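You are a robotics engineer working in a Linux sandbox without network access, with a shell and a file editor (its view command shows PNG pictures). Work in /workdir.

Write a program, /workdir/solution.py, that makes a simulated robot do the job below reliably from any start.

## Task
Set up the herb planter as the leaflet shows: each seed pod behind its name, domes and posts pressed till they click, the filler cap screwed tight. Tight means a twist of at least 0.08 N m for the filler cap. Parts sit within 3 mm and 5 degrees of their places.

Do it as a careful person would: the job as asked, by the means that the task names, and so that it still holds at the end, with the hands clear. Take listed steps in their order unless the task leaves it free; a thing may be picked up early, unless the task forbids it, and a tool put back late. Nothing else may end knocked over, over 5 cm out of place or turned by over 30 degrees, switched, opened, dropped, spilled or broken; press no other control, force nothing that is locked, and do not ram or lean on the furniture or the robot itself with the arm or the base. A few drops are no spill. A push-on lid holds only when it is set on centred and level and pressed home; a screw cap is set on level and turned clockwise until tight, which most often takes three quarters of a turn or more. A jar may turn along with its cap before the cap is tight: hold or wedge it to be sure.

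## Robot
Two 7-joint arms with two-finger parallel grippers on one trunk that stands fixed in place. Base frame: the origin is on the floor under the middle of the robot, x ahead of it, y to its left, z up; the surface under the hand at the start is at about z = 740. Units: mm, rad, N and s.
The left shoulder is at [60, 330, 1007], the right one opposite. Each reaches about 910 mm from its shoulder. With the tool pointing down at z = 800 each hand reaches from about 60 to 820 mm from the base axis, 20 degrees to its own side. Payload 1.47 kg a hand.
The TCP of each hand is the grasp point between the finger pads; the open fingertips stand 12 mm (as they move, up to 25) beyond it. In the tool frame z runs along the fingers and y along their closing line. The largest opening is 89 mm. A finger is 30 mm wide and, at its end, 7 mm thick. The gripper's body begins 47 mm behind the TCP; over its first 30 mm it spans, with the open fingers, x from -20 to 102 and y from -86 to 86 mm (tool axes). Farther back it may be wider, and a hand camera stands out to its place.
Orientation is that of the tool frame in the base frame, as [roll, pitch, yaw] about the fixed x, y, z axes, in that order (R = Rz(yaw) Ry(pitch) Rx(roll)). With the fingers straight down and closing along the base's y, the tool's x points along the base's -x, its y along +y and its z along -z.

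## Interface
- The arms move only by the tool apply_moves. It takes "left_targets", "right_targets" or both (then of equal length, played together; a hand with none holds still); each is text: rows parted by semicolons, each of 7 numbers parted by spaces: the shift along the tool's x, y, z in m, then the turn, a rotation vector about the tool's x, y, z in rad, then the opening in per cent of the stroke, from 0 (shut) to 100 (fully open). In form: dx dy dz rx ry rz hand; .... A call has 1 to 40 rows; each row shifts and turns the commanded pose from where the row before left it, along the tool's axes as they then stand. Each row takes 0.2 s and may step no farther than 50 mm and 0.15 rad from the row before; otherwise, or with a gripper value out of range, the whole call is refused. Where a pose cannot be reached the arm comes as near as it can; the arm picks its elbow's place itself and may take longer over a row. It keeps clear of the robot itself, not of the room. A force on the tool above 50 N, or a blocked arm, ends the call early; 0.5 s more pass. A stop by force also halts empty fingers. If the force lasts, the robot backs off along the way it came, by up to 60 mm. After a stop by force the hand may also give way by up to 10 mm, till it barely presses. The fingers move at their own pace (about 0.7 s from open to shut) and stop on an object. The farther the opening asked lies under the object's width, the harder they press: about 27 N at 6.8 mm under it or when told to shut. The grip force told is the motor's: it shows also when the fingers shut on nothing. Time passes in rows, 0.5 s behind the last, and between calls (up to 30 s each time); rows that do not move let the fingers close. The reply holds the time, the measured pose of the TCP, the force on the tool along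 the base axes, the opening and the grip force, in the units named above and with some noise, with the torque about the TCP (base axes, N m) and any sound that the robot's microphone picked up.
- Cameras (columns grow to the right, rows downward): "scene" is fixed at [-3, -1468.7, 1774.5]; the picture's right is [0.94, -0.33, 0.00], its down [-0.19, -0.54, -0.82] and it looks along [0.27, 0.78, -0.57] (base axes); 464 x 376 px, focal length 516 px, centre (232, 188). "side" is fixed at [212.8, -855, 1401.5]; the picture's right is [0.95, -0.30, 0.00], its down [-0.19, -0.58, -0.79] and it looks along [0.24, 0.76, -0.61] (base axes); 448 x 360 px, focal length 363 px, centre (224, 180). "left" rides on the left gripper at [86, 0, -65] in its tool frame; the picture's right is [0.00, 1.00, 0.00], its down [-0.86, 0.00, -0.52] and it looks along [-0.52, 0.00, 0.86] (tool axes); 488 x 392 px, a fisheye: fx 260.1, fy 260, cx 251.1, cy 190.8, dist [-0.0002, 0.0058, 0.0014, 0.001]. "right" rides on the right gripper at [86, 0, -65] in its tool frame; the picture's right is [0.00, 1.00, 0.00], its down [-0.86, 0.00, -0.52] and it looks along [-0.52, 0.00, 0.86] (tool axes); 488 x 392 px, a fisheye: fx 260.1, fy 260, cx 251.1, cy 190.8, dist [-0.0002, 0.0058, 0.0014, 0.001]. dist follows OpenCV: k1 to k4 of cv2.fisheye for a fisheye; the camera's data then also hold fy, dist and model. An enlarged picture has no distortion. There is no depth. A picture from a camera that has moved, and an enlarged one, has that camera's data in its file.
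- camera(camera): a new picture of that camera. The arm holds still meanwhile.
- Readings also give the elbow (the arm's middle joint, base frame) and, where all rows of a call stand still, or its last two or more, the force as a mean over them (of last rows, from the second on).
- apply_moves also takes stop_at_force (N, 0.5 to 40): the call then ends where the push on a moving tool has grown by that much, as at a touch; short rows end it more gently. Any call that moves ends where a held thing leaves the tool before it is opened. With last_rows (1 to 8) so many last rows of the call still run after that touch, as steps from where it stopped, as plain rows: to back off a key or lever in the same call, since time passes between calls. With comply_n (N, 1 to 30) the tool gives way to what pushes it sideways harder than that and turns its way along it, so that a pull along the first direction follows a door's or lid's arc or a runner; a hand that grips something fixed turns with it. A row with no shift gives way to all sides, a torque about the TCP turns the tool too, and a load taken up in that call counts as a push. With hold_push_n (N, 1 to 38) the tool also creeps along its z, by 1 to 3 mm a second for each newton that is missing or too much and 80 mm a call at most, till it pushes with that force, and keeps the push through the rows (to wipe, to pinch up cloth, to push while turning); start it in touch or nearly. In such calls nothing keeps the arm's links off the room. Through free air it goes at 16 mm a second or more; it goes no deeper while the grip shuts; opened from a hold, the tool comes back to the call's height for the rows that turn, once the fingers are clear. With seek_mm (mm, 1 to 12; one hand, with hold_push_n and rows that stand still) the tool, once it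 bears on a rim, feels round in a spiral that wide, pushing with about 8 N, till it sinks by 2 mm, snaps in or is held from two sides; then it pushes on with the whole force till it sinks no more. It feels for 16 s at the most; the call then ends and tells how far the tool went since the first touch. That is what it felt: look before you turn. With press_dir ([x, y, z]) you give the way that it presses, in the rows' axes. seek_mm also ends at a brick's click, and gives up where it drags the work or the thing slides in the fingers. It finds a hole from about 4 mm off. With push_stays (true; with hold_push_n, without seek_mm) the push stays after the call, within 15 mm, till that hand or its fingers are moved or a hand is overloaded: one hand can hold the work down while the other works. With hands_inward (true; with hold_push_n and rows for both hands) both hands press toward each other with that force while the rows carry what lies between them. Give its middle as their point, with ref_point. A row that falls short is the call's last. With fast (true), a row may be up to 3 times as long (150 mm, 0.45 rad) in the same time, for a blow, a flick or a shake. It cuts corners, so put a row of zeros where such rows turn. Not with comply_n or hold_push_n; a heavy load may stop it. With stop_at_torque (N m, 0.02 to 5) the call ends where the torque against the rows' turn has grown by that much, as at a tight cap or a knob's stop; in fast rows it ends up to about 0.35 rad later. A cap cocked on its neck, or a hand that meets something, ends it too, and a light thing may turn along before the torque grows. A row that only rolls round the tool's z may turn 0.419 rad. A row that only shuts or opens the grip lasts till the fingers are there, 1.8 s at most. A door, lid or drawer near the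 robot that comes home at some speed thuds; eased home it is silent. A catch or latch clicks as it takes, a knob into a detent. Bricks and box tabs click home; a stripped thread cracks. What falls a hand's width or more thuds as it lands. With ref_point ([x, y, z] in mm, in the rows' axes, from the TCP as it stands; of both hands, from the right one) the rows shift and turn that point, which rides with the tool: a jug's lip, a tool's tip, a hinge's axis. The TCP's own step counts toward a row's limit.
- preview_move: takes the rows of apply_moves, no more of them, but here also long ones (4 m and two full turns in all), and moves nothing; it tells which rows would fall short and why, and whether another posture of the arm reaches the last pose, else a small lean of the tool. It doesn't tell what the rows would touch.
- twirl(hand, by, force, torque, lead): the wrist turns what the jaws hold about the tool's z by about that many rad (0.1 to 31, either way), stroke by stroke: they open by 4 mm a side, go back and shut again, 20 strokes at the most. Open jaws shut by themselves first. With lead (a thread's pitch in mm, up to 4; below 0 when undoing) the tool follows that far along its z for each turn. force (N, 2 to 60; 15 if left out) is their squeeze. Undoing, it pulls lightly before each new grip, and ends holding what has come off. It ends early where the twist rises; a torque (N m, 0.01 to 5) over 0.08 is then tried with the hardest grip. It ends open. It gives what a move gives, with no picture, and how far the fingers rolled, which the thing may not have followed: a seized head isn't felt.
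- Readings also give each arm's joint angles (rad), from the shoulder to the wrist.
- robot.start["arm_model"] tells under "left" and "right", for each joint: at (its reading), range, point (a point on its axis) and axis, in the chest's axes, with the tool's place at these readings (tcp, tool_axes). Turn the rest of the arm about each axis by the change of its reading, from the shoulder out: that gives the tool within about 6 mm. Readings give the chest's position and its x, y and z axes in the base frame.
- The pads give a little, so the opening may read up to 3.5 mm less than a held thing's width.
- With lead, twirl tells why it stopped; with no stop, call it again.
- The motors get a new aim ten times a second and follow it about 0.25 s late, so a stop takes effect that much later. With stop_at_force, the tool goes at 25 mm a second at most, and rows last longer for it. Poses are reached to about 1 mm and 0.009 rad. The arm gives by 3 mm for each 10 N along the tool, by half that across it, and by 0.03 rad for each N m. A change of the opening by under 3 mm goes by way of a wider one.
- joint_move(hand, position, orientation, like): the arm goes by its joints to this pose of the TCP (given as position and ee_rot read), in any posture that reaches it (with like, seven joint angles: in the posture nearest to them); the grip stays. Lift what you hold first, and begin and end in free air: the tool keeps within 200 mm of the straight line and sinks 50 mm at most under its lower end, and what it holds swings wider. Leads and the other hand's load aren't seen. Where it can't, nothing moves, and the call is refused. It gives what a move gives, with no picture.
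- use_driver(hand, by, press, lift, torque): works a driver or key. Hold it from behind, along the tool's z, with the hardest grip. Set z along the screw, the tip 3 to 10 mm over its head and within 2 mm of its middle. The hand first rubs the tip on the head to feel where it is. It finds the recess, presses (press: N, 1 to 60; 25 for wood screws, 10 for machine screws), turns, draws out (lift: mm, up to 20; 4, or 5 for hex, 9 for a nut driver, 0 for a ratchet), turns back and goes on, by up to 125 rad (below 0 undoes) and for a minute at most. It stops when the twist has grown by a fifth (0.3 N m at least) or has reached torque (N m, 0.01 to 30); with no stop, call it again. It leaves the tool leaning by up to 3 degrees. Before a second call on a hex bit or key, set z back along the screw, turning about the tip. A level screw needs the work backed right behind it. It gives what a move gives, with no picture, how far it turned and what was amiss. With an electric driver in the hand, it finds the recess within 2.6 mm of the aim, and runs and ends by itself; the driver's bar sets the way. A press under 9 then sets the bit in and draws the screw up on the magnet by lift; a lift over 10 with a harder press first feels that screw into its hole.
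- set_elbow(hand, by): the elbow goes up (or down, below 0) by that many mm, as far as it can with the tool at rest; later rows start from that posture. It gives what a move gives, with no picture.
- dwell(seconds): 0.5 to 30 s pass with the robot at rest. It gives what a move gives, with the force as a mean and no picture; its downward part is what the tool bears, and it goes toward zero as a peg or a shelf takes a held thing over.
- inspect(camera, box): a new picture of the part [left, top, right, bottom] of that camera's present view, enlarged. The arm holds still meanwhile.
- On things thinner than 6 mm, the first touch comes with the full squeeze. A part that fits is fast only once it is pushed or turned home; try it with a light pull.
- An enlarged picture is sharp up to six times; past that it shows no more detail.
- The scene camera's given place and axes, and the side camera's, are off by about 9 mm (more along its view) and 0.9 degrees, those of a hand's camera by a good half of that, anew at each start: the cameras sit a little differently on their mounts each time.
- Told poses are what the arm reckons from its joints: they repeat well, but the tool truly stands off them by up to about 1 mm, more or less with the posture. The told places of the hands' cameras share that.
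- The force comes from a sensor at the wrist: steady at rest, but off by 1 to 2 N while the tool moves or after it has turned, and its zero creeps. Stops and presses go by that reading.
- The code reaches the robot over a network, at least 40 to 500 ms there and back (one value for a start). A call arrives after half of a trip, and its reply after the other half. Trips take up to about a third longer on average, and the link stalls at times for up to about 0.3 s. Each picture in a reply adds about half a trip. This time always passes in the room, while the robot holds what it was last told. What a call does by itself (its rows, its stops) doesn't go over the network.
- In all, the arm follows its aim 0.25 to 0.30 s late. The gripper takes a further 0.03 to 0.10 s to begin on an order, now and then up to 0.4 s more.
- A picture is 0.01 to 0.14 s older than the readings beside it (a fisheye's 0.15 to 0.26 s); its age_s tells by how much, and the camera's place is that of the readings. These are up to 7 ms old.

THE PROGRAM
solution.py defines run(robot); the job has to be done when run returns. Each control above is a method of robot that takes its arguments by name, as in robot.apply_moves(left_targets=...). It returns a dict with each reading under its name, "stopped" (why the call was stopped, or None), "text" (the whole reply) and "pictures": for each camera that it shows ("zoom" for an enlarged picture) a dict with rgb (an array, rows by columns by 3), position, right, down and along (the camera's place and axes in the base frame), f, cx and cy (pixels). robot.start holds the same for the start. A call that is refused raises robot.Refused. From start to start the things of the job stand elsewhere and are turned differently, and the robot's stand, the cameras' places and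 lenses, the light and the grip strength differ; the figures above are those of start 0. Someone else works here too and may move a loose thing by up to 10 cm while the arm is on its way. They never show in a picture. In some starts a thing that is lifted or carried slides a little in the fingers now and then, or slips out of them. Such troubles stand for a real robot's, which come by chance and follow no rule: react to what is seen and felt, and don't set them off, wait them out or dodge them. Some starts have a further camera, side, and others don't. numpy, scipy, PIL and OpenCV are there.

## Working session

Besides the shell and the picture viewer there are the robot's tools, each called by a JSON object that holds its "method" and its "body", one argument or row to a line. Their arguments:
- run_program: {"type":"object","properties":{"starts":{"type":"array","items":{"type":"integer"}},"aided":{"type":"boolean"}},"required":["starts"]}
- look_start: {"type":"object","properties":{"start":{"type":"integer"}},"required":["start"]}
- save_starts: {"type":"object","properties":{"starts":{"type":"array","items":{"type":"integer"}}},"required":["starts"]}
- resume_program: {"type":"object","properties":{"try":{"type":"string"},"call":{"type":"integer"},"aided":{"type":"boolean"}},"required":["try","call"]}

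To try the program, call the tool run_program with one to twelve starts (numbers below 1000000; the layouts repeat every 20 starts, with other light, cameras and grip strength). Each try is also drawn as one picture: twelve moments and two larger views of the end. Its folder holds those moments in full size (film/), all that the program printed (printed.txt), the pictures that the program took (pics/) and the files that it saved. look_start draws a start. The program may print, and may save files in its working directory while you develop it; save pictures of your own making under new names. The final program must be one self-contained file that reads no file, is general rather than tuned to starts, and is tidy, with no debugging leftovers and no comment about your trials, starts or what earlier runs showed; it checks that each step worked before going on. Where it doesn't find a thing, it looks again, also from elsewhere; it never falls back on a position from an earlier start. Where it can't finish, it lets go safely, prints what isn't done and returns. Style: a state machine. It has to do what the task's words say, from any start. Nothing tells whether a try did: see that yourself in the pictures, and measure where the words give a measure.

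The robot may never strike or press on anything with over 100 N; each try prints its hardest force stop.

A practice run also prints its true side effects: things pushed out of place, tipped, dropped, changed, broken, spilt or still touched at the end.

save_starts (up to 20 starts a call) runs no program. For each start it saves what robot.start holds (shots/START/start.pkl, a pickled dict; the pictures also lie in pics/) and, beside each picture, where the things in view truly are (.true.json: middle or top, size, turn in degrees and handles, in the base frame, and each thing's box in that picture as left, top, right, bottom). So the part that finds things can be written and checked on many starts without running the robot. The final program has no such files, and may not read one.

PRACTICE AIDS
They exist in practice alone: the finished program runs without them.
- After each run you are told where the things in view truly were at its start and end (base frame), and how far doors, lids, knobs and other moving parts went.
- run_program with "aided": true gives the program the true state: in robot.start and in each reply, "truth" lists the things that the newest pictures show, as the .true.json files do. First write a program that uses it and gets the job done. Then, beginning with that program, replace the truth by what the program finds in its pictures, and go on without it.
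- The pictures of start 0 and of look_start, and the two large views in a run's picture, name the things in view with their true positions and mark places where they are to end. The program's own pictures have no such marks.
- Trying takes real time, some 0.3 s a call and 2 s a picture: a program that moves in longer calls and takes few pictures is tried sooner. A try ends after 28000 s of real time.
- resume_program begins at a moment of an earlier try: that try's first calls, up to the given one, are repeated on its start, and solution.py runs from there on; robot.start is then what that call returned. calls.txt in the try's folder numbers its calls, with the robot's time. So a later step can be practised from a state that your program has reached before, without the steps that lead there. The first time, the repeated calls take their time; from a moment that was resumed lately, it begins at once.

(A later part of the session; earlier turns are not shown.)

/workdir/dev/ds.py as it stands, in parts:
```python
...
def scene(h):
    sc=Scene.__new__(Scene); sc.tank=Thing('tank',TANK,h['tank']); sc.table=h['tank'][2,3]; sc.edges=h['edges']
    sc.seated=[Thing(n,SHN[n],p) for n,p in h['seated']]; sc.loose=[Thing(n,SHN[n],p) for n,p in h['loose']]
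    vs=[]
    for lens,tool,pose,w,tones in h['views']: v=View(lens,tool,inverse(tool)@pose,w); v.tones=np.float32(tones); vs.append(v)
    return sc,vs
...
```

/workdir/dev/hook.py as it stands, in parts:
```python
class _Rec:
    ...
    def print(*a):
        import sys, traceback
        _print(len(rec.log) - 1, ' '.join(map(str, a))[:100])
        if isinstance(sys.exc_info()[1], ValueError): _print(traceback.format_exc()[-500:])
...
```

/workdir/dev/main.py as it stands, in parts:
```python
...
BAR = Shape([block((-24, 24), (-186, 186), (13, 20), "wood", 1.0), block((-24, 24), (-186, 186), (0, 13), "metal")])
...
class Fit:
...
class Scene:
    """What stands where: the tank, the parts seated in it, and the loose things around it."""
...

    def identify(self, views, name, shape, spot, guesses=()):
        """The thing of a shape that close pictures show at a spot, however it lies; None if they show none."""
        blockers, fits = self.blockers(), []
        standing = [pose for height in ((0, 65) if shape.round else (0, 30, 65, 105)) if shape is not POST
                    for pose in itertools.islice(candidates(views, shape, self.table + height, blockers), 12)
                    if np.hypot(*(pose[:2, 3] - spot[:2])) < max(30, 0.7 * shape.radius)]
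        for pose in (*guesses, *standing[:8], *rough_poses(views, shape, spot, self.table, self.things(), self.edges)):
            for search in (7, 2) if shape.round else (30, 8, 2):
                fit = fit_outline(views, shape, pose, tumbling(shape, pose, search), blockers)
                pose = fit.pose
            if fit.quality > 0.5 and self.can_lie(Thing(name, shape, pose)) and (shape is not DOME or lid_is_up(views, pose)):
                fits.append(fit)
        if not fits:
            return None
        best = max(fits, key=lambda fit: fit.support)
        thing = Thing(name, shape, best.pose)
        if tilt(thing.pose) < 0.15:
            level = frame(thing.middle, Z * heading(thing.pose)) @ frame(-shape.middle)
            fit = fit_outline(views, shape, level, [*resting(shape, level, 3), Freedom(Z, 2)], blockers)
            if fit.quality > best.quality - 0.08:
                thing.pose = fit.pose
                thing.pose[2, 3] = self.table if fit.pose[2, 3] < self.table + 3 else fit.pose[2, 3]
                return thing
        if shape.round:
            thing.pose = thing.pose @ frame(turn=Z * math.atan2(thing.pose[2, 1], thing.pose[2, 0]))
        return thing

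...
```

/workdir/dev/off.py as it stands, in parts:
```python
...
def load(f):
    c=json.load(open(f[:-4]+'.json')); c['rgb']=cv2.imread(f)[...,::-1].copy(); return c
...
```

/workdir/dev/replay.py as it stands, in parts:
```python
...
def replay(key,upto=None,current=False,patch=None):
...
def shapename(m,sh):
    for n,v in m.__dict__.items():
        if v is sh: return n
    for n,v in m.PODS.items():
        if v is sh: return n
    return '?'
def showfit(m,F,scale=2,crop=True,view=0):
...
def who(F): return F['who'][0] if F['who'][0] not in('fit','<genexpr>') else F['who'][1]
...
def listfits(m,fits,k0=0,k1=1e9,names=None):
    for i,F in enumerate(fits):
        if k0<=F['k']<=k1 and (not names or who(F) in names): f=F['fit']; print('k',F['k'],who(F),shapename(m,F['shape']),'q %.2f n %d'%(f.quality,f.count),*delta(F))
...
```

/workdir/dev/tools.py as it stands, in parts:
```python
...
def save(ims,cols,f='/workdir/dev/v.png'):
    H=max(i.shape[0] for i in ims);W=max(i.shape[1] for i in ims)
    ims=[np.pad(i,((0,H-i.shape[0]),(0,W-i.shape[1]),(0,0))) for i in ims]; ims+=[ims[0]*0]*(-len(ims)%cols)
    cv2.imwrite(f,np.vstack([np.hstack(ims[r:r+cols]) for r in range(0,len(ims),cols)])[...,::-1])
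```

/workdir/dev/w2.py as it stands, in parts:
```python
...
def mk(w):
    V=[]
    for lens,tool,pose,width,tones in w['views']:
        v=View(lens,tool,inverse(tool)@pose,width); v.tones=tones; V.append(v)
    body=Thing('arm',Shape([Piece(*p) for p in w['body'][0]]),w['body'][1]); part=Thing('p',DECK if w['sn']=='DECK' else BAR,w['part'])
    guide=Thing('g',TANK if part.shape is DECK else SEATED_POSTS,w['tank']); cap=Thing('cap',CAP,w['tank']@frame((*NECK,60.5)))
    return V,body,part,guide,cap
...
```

View /workdir/dev/v.png

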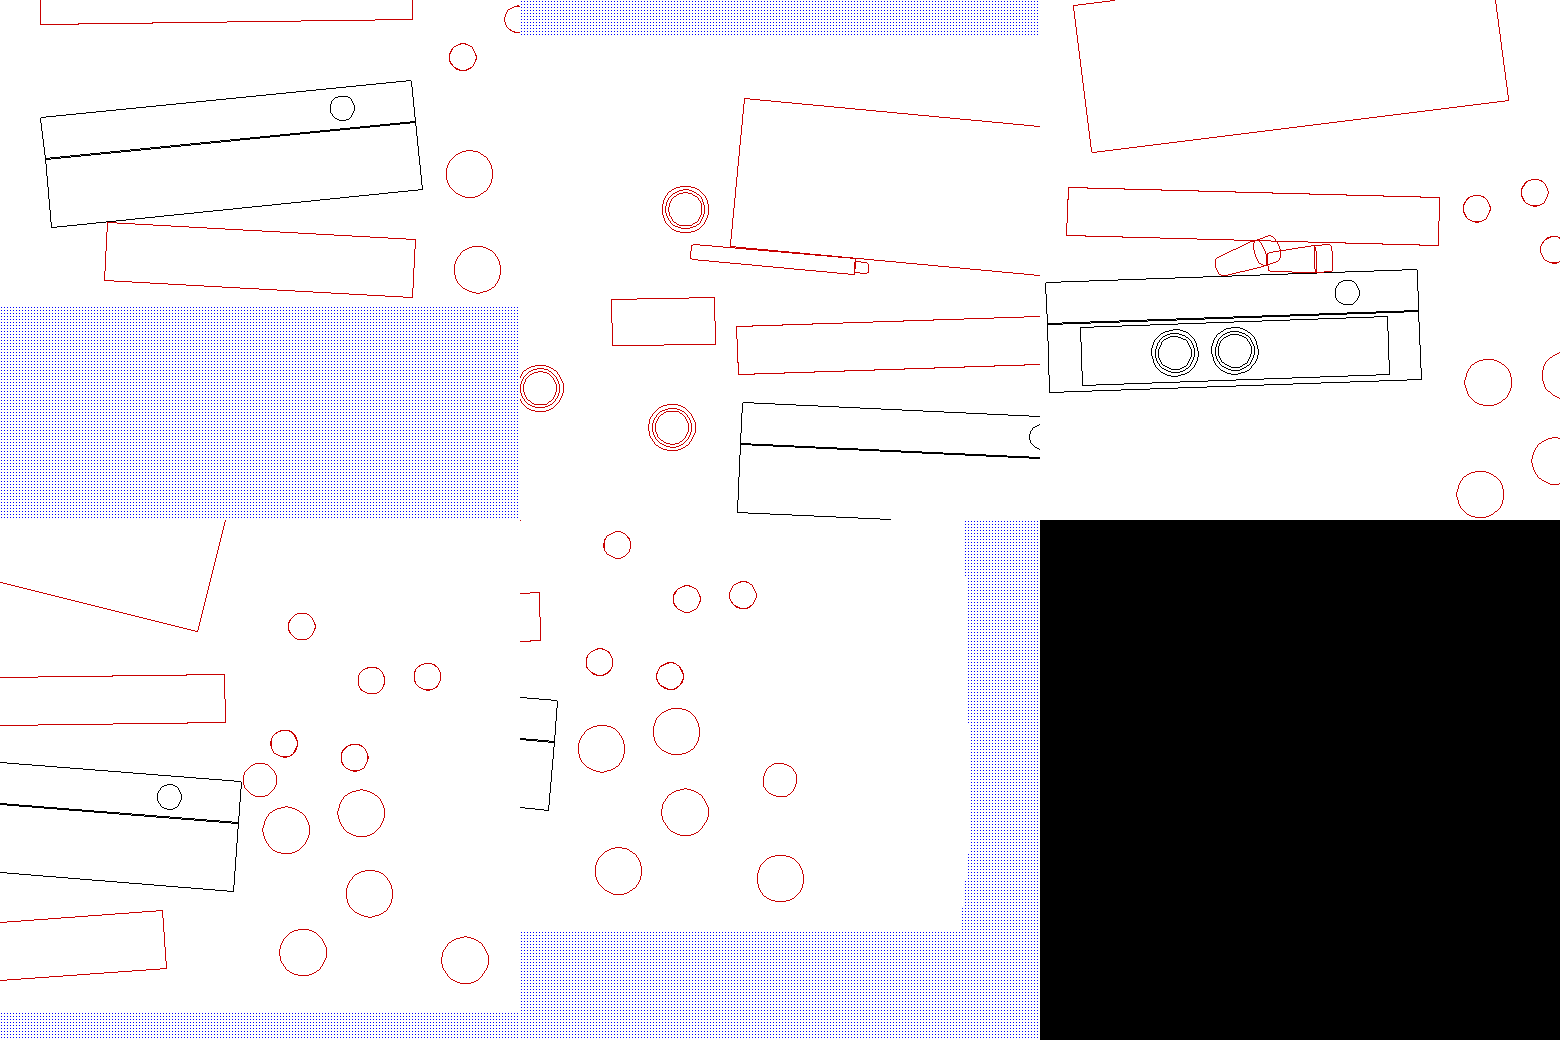

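```bash
cd /workdir/dev; export OMP_NUM_THREADS=1; cat calls.py; python calls.py 025_start60 645 654 | cut -c1-220;  python calls.py 025_start60 709 762 | cut -c1-200
```

```text
from replay import *
R=Fake(sys.argv[1]); k0,k1=int(sys.argv[2]),int(sys.argv[3])
for k,(n,a,r) in enumerate(R.log):
    if not k0<=k<=k1: continue
    if isinstance(r,str): print(k,n,'REFUSED',r); continue
    if n in('camera','inspect'): print(k,n,a); continue
    h=a.get('hand') or ('left' if 'left_targets' in a else 'right'); rows=a.get(h+'_targets','')
    extra=[l for l in r['text'].split('\n') if not l.startswith(('left','right','chest','time','stopped'))]
    print(k,n[:6],h[0],'t%.0f'%r['time'],rows.count(';')+1,{q:w for q,w in a.items() if 'targets' not in q and q!='hand'} or '',r[h+'_position'],r[h+'_ee_rot'],'w',r[h+'_gripper_width'],'g',r[h+'_grasp_force'],'F',r[h+'_ft_force'],'Tz',r[h+'_wrist_torque'][2],(r['stopped'] or '')[:75],extra or '')
645 camera {'camera': 'right'}
646 apply_ r t1632 22  [330.1, -580.0, 1080.1] [-3.142, 0.0, 0.944] w 88.8 g 0.0 F [-0.1, 0.1, 0.1] Tz 0.01  
647 joint_ r t1634 1 {'position': [330.0, -580.0, 1080.0], 'like': [0.1, -0.5, -0.7, 2.1, -0.3, 1.5, -1.4], 'orientation': [3.141592653589793, 2.220446049250313e-16, 0.9415926535897929]} [329.8, -579.8, 1079.9] [3.138, 0
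648 apply_ l t1639 22  [586.3, -45.9, 835.8] [3.14, -0.002, -1.412] w 54.5 g 0.2 F [0.2, 0.3, 0.3] Tz -0.01  
649 camera {'camera': 'left'}
650 apply_ l t1642 8 {'stop_at_force': 5} [585.4, -47.9, 787.6] [3.14, -0.002, -1.412] w 54.5 g 0.1 F [-0.3, 0.0, 0.0] Tz 0.0  
651 apply_ l t1643 2  [585.2, -47.7, 787.3] [3.14, -0.002, -1.412] w 54.5 g 0.1 F [-0.1, 0.1, 0.0] Tz 0.01  
652 apply_ l t1645 7 {'stop_at_force': 5} [586.3, -47.6, 769.7] [3.136, 0.0, -1.412] w 54.5 g 0.1 F [0.2, -0.1, 0.5] Tz -0.01 stopped in row 7 (left hand): the force on the tool changed by as much as w 
653 dwell r t1647 1 {'seconds': 1.0} [329.9, -580.0, 1080.0] [-3.138, 0.0, 0.944] w 88.8 g 0.0 F [-0.1, 0.3, 0.2] Tz 0.01  
654 dwell r t1648 1 {'seconds': 1.0} [329.9, -580.0, 1080.0] [-3.138, 0.0, 0.944] w 88.8 g 0.0 F [-0.1, 0.3, 0.1] Tz 0.01  
709 camera {'camera': 'right'}
710 apply_ r t1799 29  [585.1, -46.7, 835.4] [-3.138, 0.0, 1.73] w 53.6 g 0.1 F [0.0, 0.1, 0.1] Tz 0.01  
711 camera {'camera': 'right'}
712 apply_ r t1802 7 {'stop_at_force': 5} [584.8, -47.7, 787.0] [-3.138, 0.0, 1.73] w 53.6 g 0.0 F [0.0, 0.1, 0.0] Tz 0.0  
713 apply_ r t1803 2  [585.3, -48.5, 787.3] [-3.138, 0.0, 1.73] w 53.6 g 0.1 F [0.0, -0.1, 0.1] Tz 0.0  
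714 apply_ r t1805 7 {'stop_at_force': 5} [586.8, -48.2, 770.4] [-3.134, -0.002, 1.73] w 53.6 g 0.0 F [1.5, -0.1, 4.1] Tz 0.0  
715 apply_ r t1807 2  [586.2, -48.0, 769.4] [-3.138, -0.004, 1.726] w 48.1 g 27.5 F [-0.6, -0.2, 5.1] Tz -0.03  
716 apply_ r t1808 4  [584.8, -49.0, 835.1] [-3.138, -0.002, 1.728] w 48.1 g 28.0 F [-0.1, 0.1, -1.7] Tz -0.01  
717 apply_ r t1812 12  [454.2, -38.9, 1007.1] [-3.14, -0.004, 1.728] w 48.1 g 28.0 F [-0.1, -0.1, -1.8] Tz 0.0  
718 camera {'camera': 'right'}
719 apply_ l t1818 25  [390.6, 198.9, 1116.2] [3.141, 0.324, 1.955] w 88.3 g 0.0 F [0.2, 0.2, 0.4] Tz -0.02  
720 inspect {'camera': 'left', 'box': [202, 98, 323, 219]}
721 inspect {'camera': 'left', 'box': [176, 238, 260, 322]}
722 apply_ l t1827 40  [308.6, 136.4, 1130.4] [3.141, 0.413, 2.754] w 88.3 g 0.1 F [0.7, 1.0, 0.3] Tz -0.07  
723 apply_ l t1828 3  [308.5, 136.7, 1105.2] [3.141, 0.415, 2.756] w 88.3 g 0.0 F [0.7, 0.7, 0.5] Tz -0.06  
724 inspect {'camera': 'left', 'box': [236, 118, 350, 231]}
725 inspect {'camera': 'left', 'box': [70, 195, 154, 279]}
726 apply_ r t1831 4  [454.4, -37.8, 982.1] [-3.14, -0.004, 1.728] w 48.1 g 27.8 F [0.1, -0.1, -1.9] Tz -0.03  
727 apply_ r t1833 8 {'stop_at_force': 5} [455.0, -38.1, 972.0] [-3.14, 0.0, 1.727] w 48.1 g 28.0 F [0.3, -0.3, -1.5] Tz -0.04 stopped in row 7 (right hand): the force on the tool changed by as much a
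728 apply_ r t1834 1  [454.7, -38.1, 974.6] [-3.136, -0.009, 1.726] w 48.1 g 27.5 F [0.3, -0.3, -2.0] Tz -0.03  
729 apply_ r t1835 2  [455.0, -37.5, 981.1] [-3.135, -0.005, 1.723] w 48.1 g 28.3 F [-0.4, -3.2, -2.4] Tz -0.05  
730 apply_ r t1836 2  [454.8, -37.6, 982.2] [-3.14, -0.012, 1.724] w 48.1 g 27.1 F [-0.5, -4.1, -2.0] Tz -0.21  
731 apply_ r t1837 8 {'stop_at_force': 5} [454.9, -37.6, 981.1] [-3.138, -0.009, 1.724] w 48.1 g 28.1 F [-0.9, -2.6, -2.7] Tz -0.18 stopped in row 3 (right hand): the force on the tool changed by as m
732 apply_ r t1838 1  [455.3, -37.7, 982.6] [-3.138, -0.016, 1.725] w 48.1 g 28.2 F [-0.2, -4.1, -4.1] Tz -0.13  
733 apply_ r t1839 2  [455.0, -37.9, 982.8] [-3.138, -0.014, 1.728] w 48.1 g 27.3 F [-0.7, -1.1, -2.8] Tz -0.15  
734 apply_ r t1840 2  [455.0, -37.9, 982.9] [-3.14, -0.012, 1.728] w 48.1 g 27.9 F [-0.7, -0.9, -2.5] Tz -0.14  
735 apply_ r t1842 8 {'stop_at_force': 5} [454.9, -38.3, 971.8] [-3.14, 0.0, 1.73] w 48.1 g 28.1 F [-0.4, -0.1, -2.0] Tz -0.26 stopped in row 7 (right hand): the force on the tool changed by as much a
736 apply_ r t1843 1  [455.0, -38.6, 974.2] [-3.138, -0.009, 1.729] w 48.1 g 27.5 F [0.1, -0.3, -2.6] Tz -0.27  
737 apply_ r t1844 2  [455.3, -38.0, 981.7] [-3.136, -0.01, 1.728] w 48.1 g 28.1 F [-1.5, -2.2, -2.9] Tz -0.31  
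738 apply_ r t1846 8 {'stop_at_force': 5} [455.7, -38.2, 972.0] [-3.136, -0.002, 1.726] w 48.1 g 27.8 F [-2.3, -0.8, -0.4] Tz -0.38 stopped in row 6 (right hand): the force on the tool changed by as m
739 apply_ r t1846 1  [456.1, -38.1, 973.8] [-3.135, -0.011, 1.728] w 48.1 g 28.1 F [-1.9, -1.3, -2.4] Tz -0.35  
740 apply_ r t1847 2  [457.6, -37.3, 982.0] [-3.136, -0.011, 1.728] w 48.1 g 27.8 F [-0.6, -4.3, -3.4] Tz -0.21  
741 apply_ r t1848 2  [457.4, -37.2, 981.9] [-3.136, -0.011, 1.729] w 48.1 g 28.1 F [-0.3, -5.0, -2.7] Tz -0.17  
742 apply_ r t1850 2  [457.1, -37.3, 982.3] [3.14, -0.012, 1.73] w 48.1 g 28.2 F [-0.2, -4.7, -2.9] Tz -0.15  
743 apply_ r t1851 8 {'stop_at_force': 5} [457.1, -37.5, 982.0] [3.138, -0.01, 1.731] w 48.1 g 27.8 F [-1.0, -1.6, -2.3] Tz -0.22 stopped in row 3 (right hand): the force on the tool changed by as muc
744 apply_ r t1852 1  [457.1, -37.3, 984.8] [3.136, -0.007, 1.738] w 48.1 g 27.6 F [-0.2, 0.0, -1.6] Tz -0.01  
745 apply_ r t1853 2  [456.9, -38.6, 981.4] [-3.136, -0.012, 1.726] w 48.1 g 27.8 F [0.1, 0.0, -1.7] Tz 0.05  
746 apply_ r t1855 8 {'stop_at_force': 5} [456.8, -38.7, 972.2] [-3.137, -0.004, 1.726] w 48.1 g 28.1 F [-0.1, 0.0, -0.2] Tz 0.15 stopped in row 7 (right hand): the force on the tool changed by as muc
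747 apply_ r t1856 1  [456.7, -38.9, 974.1] [-3.135, -0.012, 1.726] w 48.1 g 27.7 F [0.5, 0.1, -2.2] Tz 0.16  
748 apply_ r t1856 2  [454.5, -38.4, 982.1] [-3.141, -0.007, 1.728] w 48.1 g 27.9 F [2.7, -1.2, -2.9] Tz 0.37  
749 apply_ r t1858 8 {'stop_at_force': 5} [454.8, -38.3, 971.6] [-3.141, -0.003, 1.726] w 48.1 g 28.2 F [2.6, -1.1, -1.2] Tz 0.24 stopped in row 7 (right hand): the force on the tool changed by as muc
750 apply_ r t1859 1  [454.2, -38.4, 973.3] [-3.14, -0.005, 1.724] w 48.1 g 28.3 F [2.8, -1.0, -3.2] Tz 0.3  
751 apply_ r t1860 2  [453.5, -38.2, 982.4] [-3.135, -0.014, 1.726] w 48.1 g 27.2 F [1.9, -4.1, -2.3] Tz 0.14  
752 apply_ r t1862 2  [453.5, -38.2, 982.5] [-3.135, -0.014, 1.726] w 48.1 g 28.3 F [1.9, -4.0, -2.4] Tz 0.14  
753 apply_ r t1863 8 {'stop_at_force': 5} [453.8, -38.1, 980.5] [-3.14, -0.012, 1.721] w 48.1 g 27.8 F [1.6, -3.6, -2.5] Tz 0.08 stopped in row 4 (right hand): the force on the tool changed by as much
754 apply_ r t1864 1  [452.6, -37.8, 981.9] [-3.136, -0.014, 1.717] w 48.1 g 28.0 F [0.6, -4.5, -4.0] Tz -0.01  
755 apply_ r t1865 2  [453.0, -37.8, 983.4] [-3.136, -0.007, 1.719] w 48.1 g 27.7 F [-1.3, -1.7, -2.6] Tz -0.28  
756 apply_ r t1866 2  [453.4, -37.2, 984.7] [-3.137, -0.002, 1.737] w 48.1 g 28.1 F [-0.3, 0.3, -0.3] Tz -0.05  
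757 apply_ r t1867 2  [453.8, -37.8, 984.3] [-3.137, -0.003, 1.737] w 48.1 g 28.1 F [-0.5, 1.3, 1.7] Tz -0.05  
758 apply_ r t1868 8 {'stop_at_force': 5} [453.9, -37.7, 984.3] [-3.138, -0.003, 1.737] w 48.1 g 28.4 F [-0.6, 0.0, 0.5] Tz 0.01 stopped in row 3 (right hand): the force on the tool changed by as much
759 dwell r t1870 1 {'seconds': 1.0} [453.9, -37.8, 984.3] [-3.137, -0.003, 1.737] w 48.1 g 28.0 F [-0.4, 0.3, 0.0] Tz 0.01  
760 dwell r t1871 1 {'seconds': 1.0} [453.9, -37.8, 984.3] [-3.137, -0.003, 1.737] w 48.1 g 27.6 F [-0.4, 0.2, 0.0] Tz 0.01  
761 apply_ l t1872 2  [308.5, 136.7, 1105.3] [-3.142, 0.415, 2.756] w 88.3 g 0.0 F [0.8, 0.7, 0.5] Tz -0.06  
762 apply_ l t1876 7 {'stop_at_force': 15} [282.5, 147.1, 1167.5] [-3.142, 0.415, 2.756] w 88.3 g 0.0 F [0.3, -0.3, -0.3] Tz 0.01  
```

```bash
cd /workdir/dev; export OMP_NUM_THREADS=1; cat > q.py <<'EOF'
from replay import *
import io,contextlib
def patch(m,R,P):
    ident=m.Scene.identify
    m.Scene.identify=lambda self,views,name,*a,**k: ident(self,views,name,*a,**k) if R.k<170 or R.k>581 else None
patch.spy=True
with contextlib.redirect_stdout(io.StringIO()): m,R,P,fits,views=replay('025_start60',840,patch=patch)
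keep=[F for F in fits if F['k']>=580 and who(F) not in('gone','identify','search')]
listfits(m,keep,600,840)
for F in keep: F['sn']=shapename(m,F['shape'])
pickle.dump(keep,open('keep.pkl','wb'))
save([showfit(m,F,1,False,v) for F in keep if who(F)=='watch' and F['k']<760 for v in range(4)],4)
EOF
timeout 570 python q.py
```

```text
k 605 measure_load POST q 0.90 n 105 d [-0.2  0.4  0.4] r [ 0.  0. -0.]
k 605 measure_load POST q 0.87 n 100 d [ 0.4 -0.3 -4.5] r [25. 20. -0.]
k 606 follow TANK_MOUTHS q 0.95 n 37 d [0.3 0.1 0. ] r [0. 0. 0.]
k 611 check POST q 0.83 n 87 d [ 0.  -0.1 -0. ] r [0. 0. 0.]
k 614 find BAR q 0.94 n 267 d [-0.3  2.3 -0. ] r [0. 0. 4.]
k 636 locate_tank TANK q 0.74 n 1117 d [-0.1  0.4  0.6] r [0. 0. 0.]
k 636 locate_tank TANK q 0.69 n 1218 d [-5.  -0.5  0.5] r [  0.   0. -20.]
k 636 locate_tank TANK q 0.28 n 1144 d [0.  0.7 0.2] r [  0.   0. -21.]
k 649 find BAR q 1.00 n 147 d [-1.1 -1.7  0. ] r [ 0.  0. -4.]
k 674 locate_tank TANK q 0.70 n 1077 d [-0.   1.   0.4] r [0. 0. 1.]
k 674 locate_tank TANK q 0.59 n 1199 d [-5.  -0.1 -0. ] r [  0.   0. -21.]
k 674 locate_tank TANK q 0.31 n 1232 d [-0.   1.3  0.3] r [  0.   0. -21.]
k 677 find BAR q 1.00 n 147 d [-1.2 -0.9 -0. ] r [ 0.  0. -3.]
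k 701 locate_tank TANK q 0.81 n 1107 d [-0.1  0.7  0.6] r [0. 0. 0.]
k 701 locate_tank TANK q 0.74 n 1208 d [-4.9 -0.2  0.6] r [  0.   0. -20.]
k 701 locate_tank TANK q 0.28 n 1119 d [-0.1  0.8  0.1] r [  0.   0. -20.]
k 711 find BAR q 1.00 n 148 d [ 0.1 -1.7  0.1] r [ 0.  0. -1.]
k 718 measure_load BAR q 1.00 n 111 d [0.  0.  0.5] r [ 2.  0. -1.]
k 718 measure_load BAR q 1.00 n 111 d [0.  0.  0.5] r [ 2.  0. -1.]
k 725 watch SEATED_POSTS q 0.88 n 307 d [-0.3  0.8  0.9] r [1. 0. 2.]
k 725 watch BAR q 0.87 n 443 d [-0.6 -0.2  0.5] r [-6. -1. -3.]
k 785 locate_tank TANK q 0.80 n 1073 d [-1.4  0.7  0.1] r [ 0.  0. -7.]
k 785 locate_tank TANK q 0.71 n 1195 d [-6.3 -0.3 -0.1] r [  0.   0. -28.]
k 785 locate_tank TANK q 0.29 n 1243 d [4.1 0.4 0.4] r [  0.   0. -31.]
k 788 find BAR q 1.00 n 148 d [-1.9 -0.9  0.1] r [0. 0. 2.]
k 815 locate_tank TANK q 0.76 n 1092 d [-0.3 -0.4  0.1] r [ 0.  0. -1.]
k 815 locate_tank TANK q 0.67 n 1210 d [-6.6 -0.7  0.1] r [  0.   0. -29.]
k 815 locate_tank TANK q 0.24 n 1169 d [ 3.6 -0.3  0.1] r [  0.   0. -29.]
k 818 find BAR q 1.00 n 149 d [1.5 2.2 0.1] r [ 0.  0. -1.]
k 825 measure_load BAR q 0.69 n 109 d [0.  0.  0.1] r [3. 0. 1.]
k 825 measure_load BAR q 0.70 n 108 d [0.  0.  0.2] r [4. 1. 1.]
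k 832 watch SEATED_POSTS q 0.82 n 329 d [-0.4 -0.6 -0.6] r [ 1.  0. -2.]
k 832 watch BAR q 0.94 n 468 d [ 0.4 -4.1 -0.4] r [-1. -0.  1.]
k 837 check BAR q 0.98 n 146 d [0.5 0.1 0.9] r [10.  1. -1.]
```

View /workdir/dev/v.png

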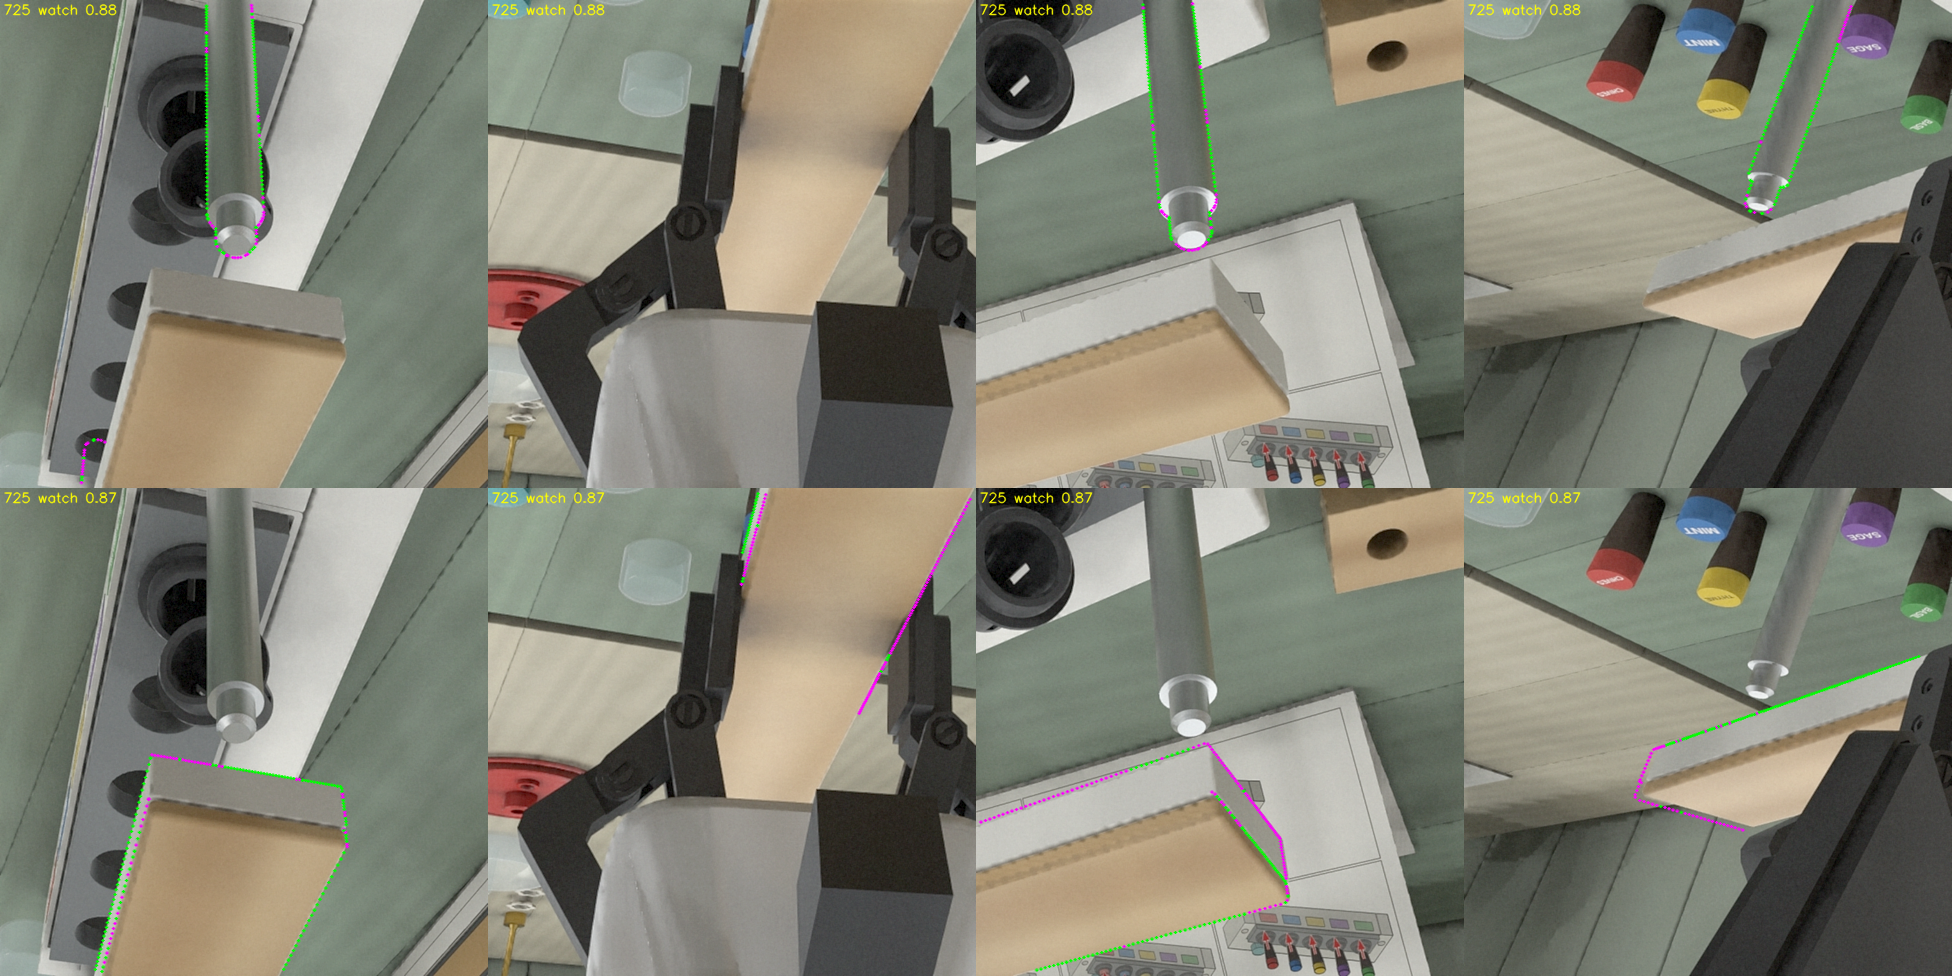

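```bash
cd /workdir/dev; export OMP_NUM_THREADS=1; ls ../runs/*/fits.pkl; cat w5.py | head -30; python -c "
import pickle
from tools import *
W=pickle.load(open('watch.pkl','rb')); print(type(W),len(W)); w=W[0]; print(type(w), w.keys() if isinstance(w,dict) else [type(x) for x in w])
"; grep -h -A3 '"lamp bar"' ../shots/0/pics/000_scene.true.json | head; python - <<'EOF'
import json,glob
for t in json.load(open(glob.glob('/workdir/shots/0/pics/*scene.true.json')[0])):
    if 'bar' in t['name'] or 'deck' in t['name'] or 'tank' in t['name']: print(t)
EOF
```

```text
../runs/016_start1/fits.pkl
../runs/016_start10/fits.pkl
../runs/016_start11/fits.pkl
../runs/016_start2/fits.pkl
../runs/016_start7/fits.pkl
../runs/016_start8/fits.pkl
from w2 import *
W=[w for w in pickle.load(open('watch.pkl','rb')) if w['sn']=='DECK']
MK=[mk(w) for w in W]
def model(c1=0,c2=0.9,front=-55,end=186,foot=0,fe=-55,back=55,hole=8.15):
    trough=Piece([(x,y,z) for y in(-159,159) for x,z in((front,60),(front,c1+.01),(front+c1,0),(14,0),(14,60))],'white')
    return Shape([trough,block((13,back),(-end,end),(0,60),'white',c2),*(block((fe,14),(s*158,s*end),(foot,60),'white') for s in(-1,1)),TANK.pieces[2]],[(hole,(TROUGH_X,y,60)) for y in POST_YS])
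def score(sh,show=False):
    qs=[];rs=[]
    for w,(V,body,part,guide,cap) in zip(W,MK):
        across,along,up=guide.pose[:3,:3].T
        fr=[Freedom(across,4,3.0),Freedom(along,7,6.0),Freedom(up,4,3.0),Freedom(up,0.015,0.01,guide.middle),Freedom(across,0,0.02,guide.middle)]
        f=fit_outline(V,sh,guide.pose,fr,(body,part,cap),play=0.45); qs.append(f.quality)
        d=inverse(f.pose)@w['old'][1]; g=inverse(w['tank'])@w['part']; rs.append(d[:3,3]-g[:3,3])
        if show: print(w['run'][-2:],w['k'],rel(f.pose,w['old'][1],w),'%.2f'%f.quality)
    return 'q %.3f'%np.mean(qs),np.median(rs,0).round(2),np.std(rs,0).round(2)
if __name__=='__main__':
    for kw in eval(sys.argv[1]): print(kw,*score(model(**kw),len(sys.argv)>2),flush=True)
<class 'list'> 27
<class 'dict'> dict_keys(['run', 'k', 'sn', 'views', 'tank', 'part', 'body', 'old'])
{"time_s": 0.0, "things": [{"name": "planter tank", "centre": [476.0, -35.0, 775.0], "size": [372.0, 110.0, 70.0], "yaw": -81.0, "tilt": 0, "foot_top_z": [740.0, 810.0], "box": [194, 151, 271, 224]}, {"name": "planting deck", "centre": [340.0, -79.0, 748.0], "size": [308.0, 58.0, 16.0], "yaw": -89.0, "tilt": 0, "foot_top_z": [740.0, 756.0], "box": [177, 178, 220, 235]}, {"name": "net pot", "centre": [347.0, 351.0, 767.0], "size": [47.0, 45.0, 54.0], "yaw": -176.0, "tilt": 0, "foot_top_z": [740.0, 793.0], "box": [163, 134, 175, 149]}, {"name": "basil seed pod", "centre": [646.0, -313.0, 772.0], "size": [27.0, 27.0, 63.0], "yaw": -74.0, "tilt": 0, "foot_top_z": [740.0, 803.0], "box": [305, 210, 314, 229]}, {"name": "net pot", "centre": [473.0, 366.0, 767.0], "size": [47.0, 45.0, 54.0], "yaw": -14.0, "tilt": 0, "foot_top_z": [740.0, 793.0], "box": [192, 127, 204, 142]}, {"name": "sage seed pod", "centre": [559.0, -279.0, 772.0], "size":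 [27.0, 27.0, 63.0], "yaw": -101.0, "tilt": 0, "foot_top_z": [740.0, 803.0], "box": [275, 209, 284, 228]}, {"name": "net pot", "centre": [392.0, 207.0, 767.0], "size": [47.0, 45.0, 54.0], "yaw": 179.0, "tilt": 0, "foot_top_z": [740.0, 793.0], "box": [183, 149, 195, 165]}, {"name": "thyme seed pod", "centre": [580.0, -422.0, 772.0], "size": [27.0, 27.0, 63.0], "yaw": -99.0, "tilt": 0, "foot_top_z": [740.0, 803.0], "box": [301, 235, 310, 255]}, {"name": "net pot", "centre": [739.0, 267.0, 767.0], "size": [47.0, 45.0, 54.0], "yaw": 35.0, "tilt": 0, "foot_top_z": [740.0, 793.0], "box": [261, 127, 272, 142]}, {"name": "mint seed pod", "centre": [518.0, -364.0, 772.0], "size": [27.0, 27.0, 63.0], "yaw": -112.0, "tilt": 0, "foot_top_z": [740.0, 803.0], "box": [274, 228, 283, 248]}, {"name": "net pot", "centre": [468.0, 228.0, 767.0], "size": [47.0, 45.0, 54.0], "yaw": -25.0, "tilt": 0, "foot_top_z": [740.0, 793.0], "box": [200, 143, 212, 155]}, {"name": "chives seed pod", "centre": [538.0, -468.0, 772.0], "size": [27.0, 27.0, 63.0], "yaw": -92.0, "tilt": 0, "foot_top_z": [740.0, 803.0], "box": [294, 247, 304, 268]}, {"name": "lamp bar", "centre": [616.0, -44.0, 750.0], "size": [372.0, 48.0, 20.0], "yaw": -84.0, "tilt": 0, "foot_top_z": [740.0, 760.0], "box": [240, 156, 300, 215]}, {"name": "grow dome", "centre": [341.0, -300.0, 755.0], "size": [47.0, 47.0, 31.0], "yaw": -100.0, "tilt": 0, "foot_top_z": [740.0, 771.0], "box": [209, 235, 225, 250]}, {"name": "grow dome", "centre": [337.0, -383.0, 755.0], "size": [47.0, 47.0, 31.0], "yaw": -96.0, "tilt": 0, "foot_top_z": [740.0, 771.0], "box": [216, 251, 232, 268]}, {"name": "grow dome", "centre": [482.0, -527.0, 755.0], "size": [47.0, 47.0, 31.0], "yaw": -74.0, "tilt": 0, "foot_top_z": [740.0, 771.0], "box": [281, 272, 298, 289]}]}Traceback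 (most recent call last):
  File "<stdin>", line 3, in <module>
TypeError: string indices must be integers, not 'str'
```

```bash
cd /workdir/dev; export OMP_NUM_THREADS=1; cat w2.py | head -30; cat > q.py <<'EOF'
from w2 import *
from replay import showfit
W=[w for w in pickle.load(open('watch.pkl','rb')) if w['sn']=='BAR']
ims=[]
for w in W[:12]:
    V,body,part,guide,*_=mk(w)
    F=dict(views=V,fit=Fit(w['old'][1],1),shape=BAR,blockers=[body,guide],k=int(w['run'][-2:].replace('t','')),who=['w'])
    for v in (3,): ims.append(cv2.resize(showfit(main,F,1,False,v),(400,400),interpolation=cv2.INTER_AREA))
save(ims,4)
EOF
python q.py
```

```text
from tools import *
def mk(w):
    V=[]
    for lens,tool,pose,width,tones in w['views']:
        v=View(lens,tool,inverse(tool)@pose,width); v.tones=tones; V.append(v)
    body=Thing('arm',Shape([Piece(*p) for p in w['body'][0]]),w['body'][1]); part=Thing('p',DECK if w['sn']=='DECK' else BAR,w['part'])
    guide=Thing('g',TANK if part.shape is DECK else SEATED_POSTS,w['tank']); cap=Thing('cap',CAP,w['tank']@frame((*NECK,60.5)))
    return V,body,part,guide,cap
def rel(tank,pose,w):
    d=inverse(tank)@pose; g=inverse(w['tank'])@w['part']
    return '(%5.1f %5.1f %5.1f |%5.1f %5.1f)'%(*(d[:3,3]-g[:3,3]),154*wrap(heading(d)-heading(g)),154*(d[2,1]/d[1,1]-g[2,1]/g[1,1]))
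def partfit(V,part,bl):
    across,along,up=part.pose[:3,:3].T
    fr=[Freedom(across,4,3.0),Freedom(along,7,6.0),Freedom(up,4,3.0),Freedom(up,0.015,0.01,part.middle),Freedom(across,0.04,0.02,part.middle)]
    return fit_outline(V,part.shape,part.pose,fr,bl,play=0.3)
if __name__=='__main__':
  for w in pickle.load(open('watch.pkl','rb')):
    V,body,part,guide,cap=mk(w); qs=[]; txt=''
    for pair in (V[:2],V[2:]):
        right,down,along=pair[0].pose[:3,:3].T; eye=pair[0].eye
        fr=[Freedom(right,0.02,0.006,eye),Freedom(down,0.02,0.006,eye),Freedom(along,0.01,0.006,eye),*(Freedom(a,0,1.5) for a in (X,Y,Z))]
        f=fit_outline(pair,guide.shape,guide.pose,fr,(body,part,cap),play=0.3); qs.append(f.quality)
        M=guide.pose@inverse(f.pose); txt+=' %s%s'%((1000*turn_between(pair[0].pose,M@pair[0].pose)).round(),(place(M,eye)-eye).round(1))
        for v in pair: v.mount(inverse(v.tool)@M@v.pose)
    f=partfit(V,part,(body,guide))
    print(w['run'][-2:],w['k'],w['sn'],'old',rel(w['old'][0],w['old'][1],w),'%.2f %.2f'%w['old'][2:],'new',rel(w['tank'],f.pose,w),'%.2f %.2f %.2f'%(*qs,f.quality),txt if len(sys.argv)>1 else '')
```

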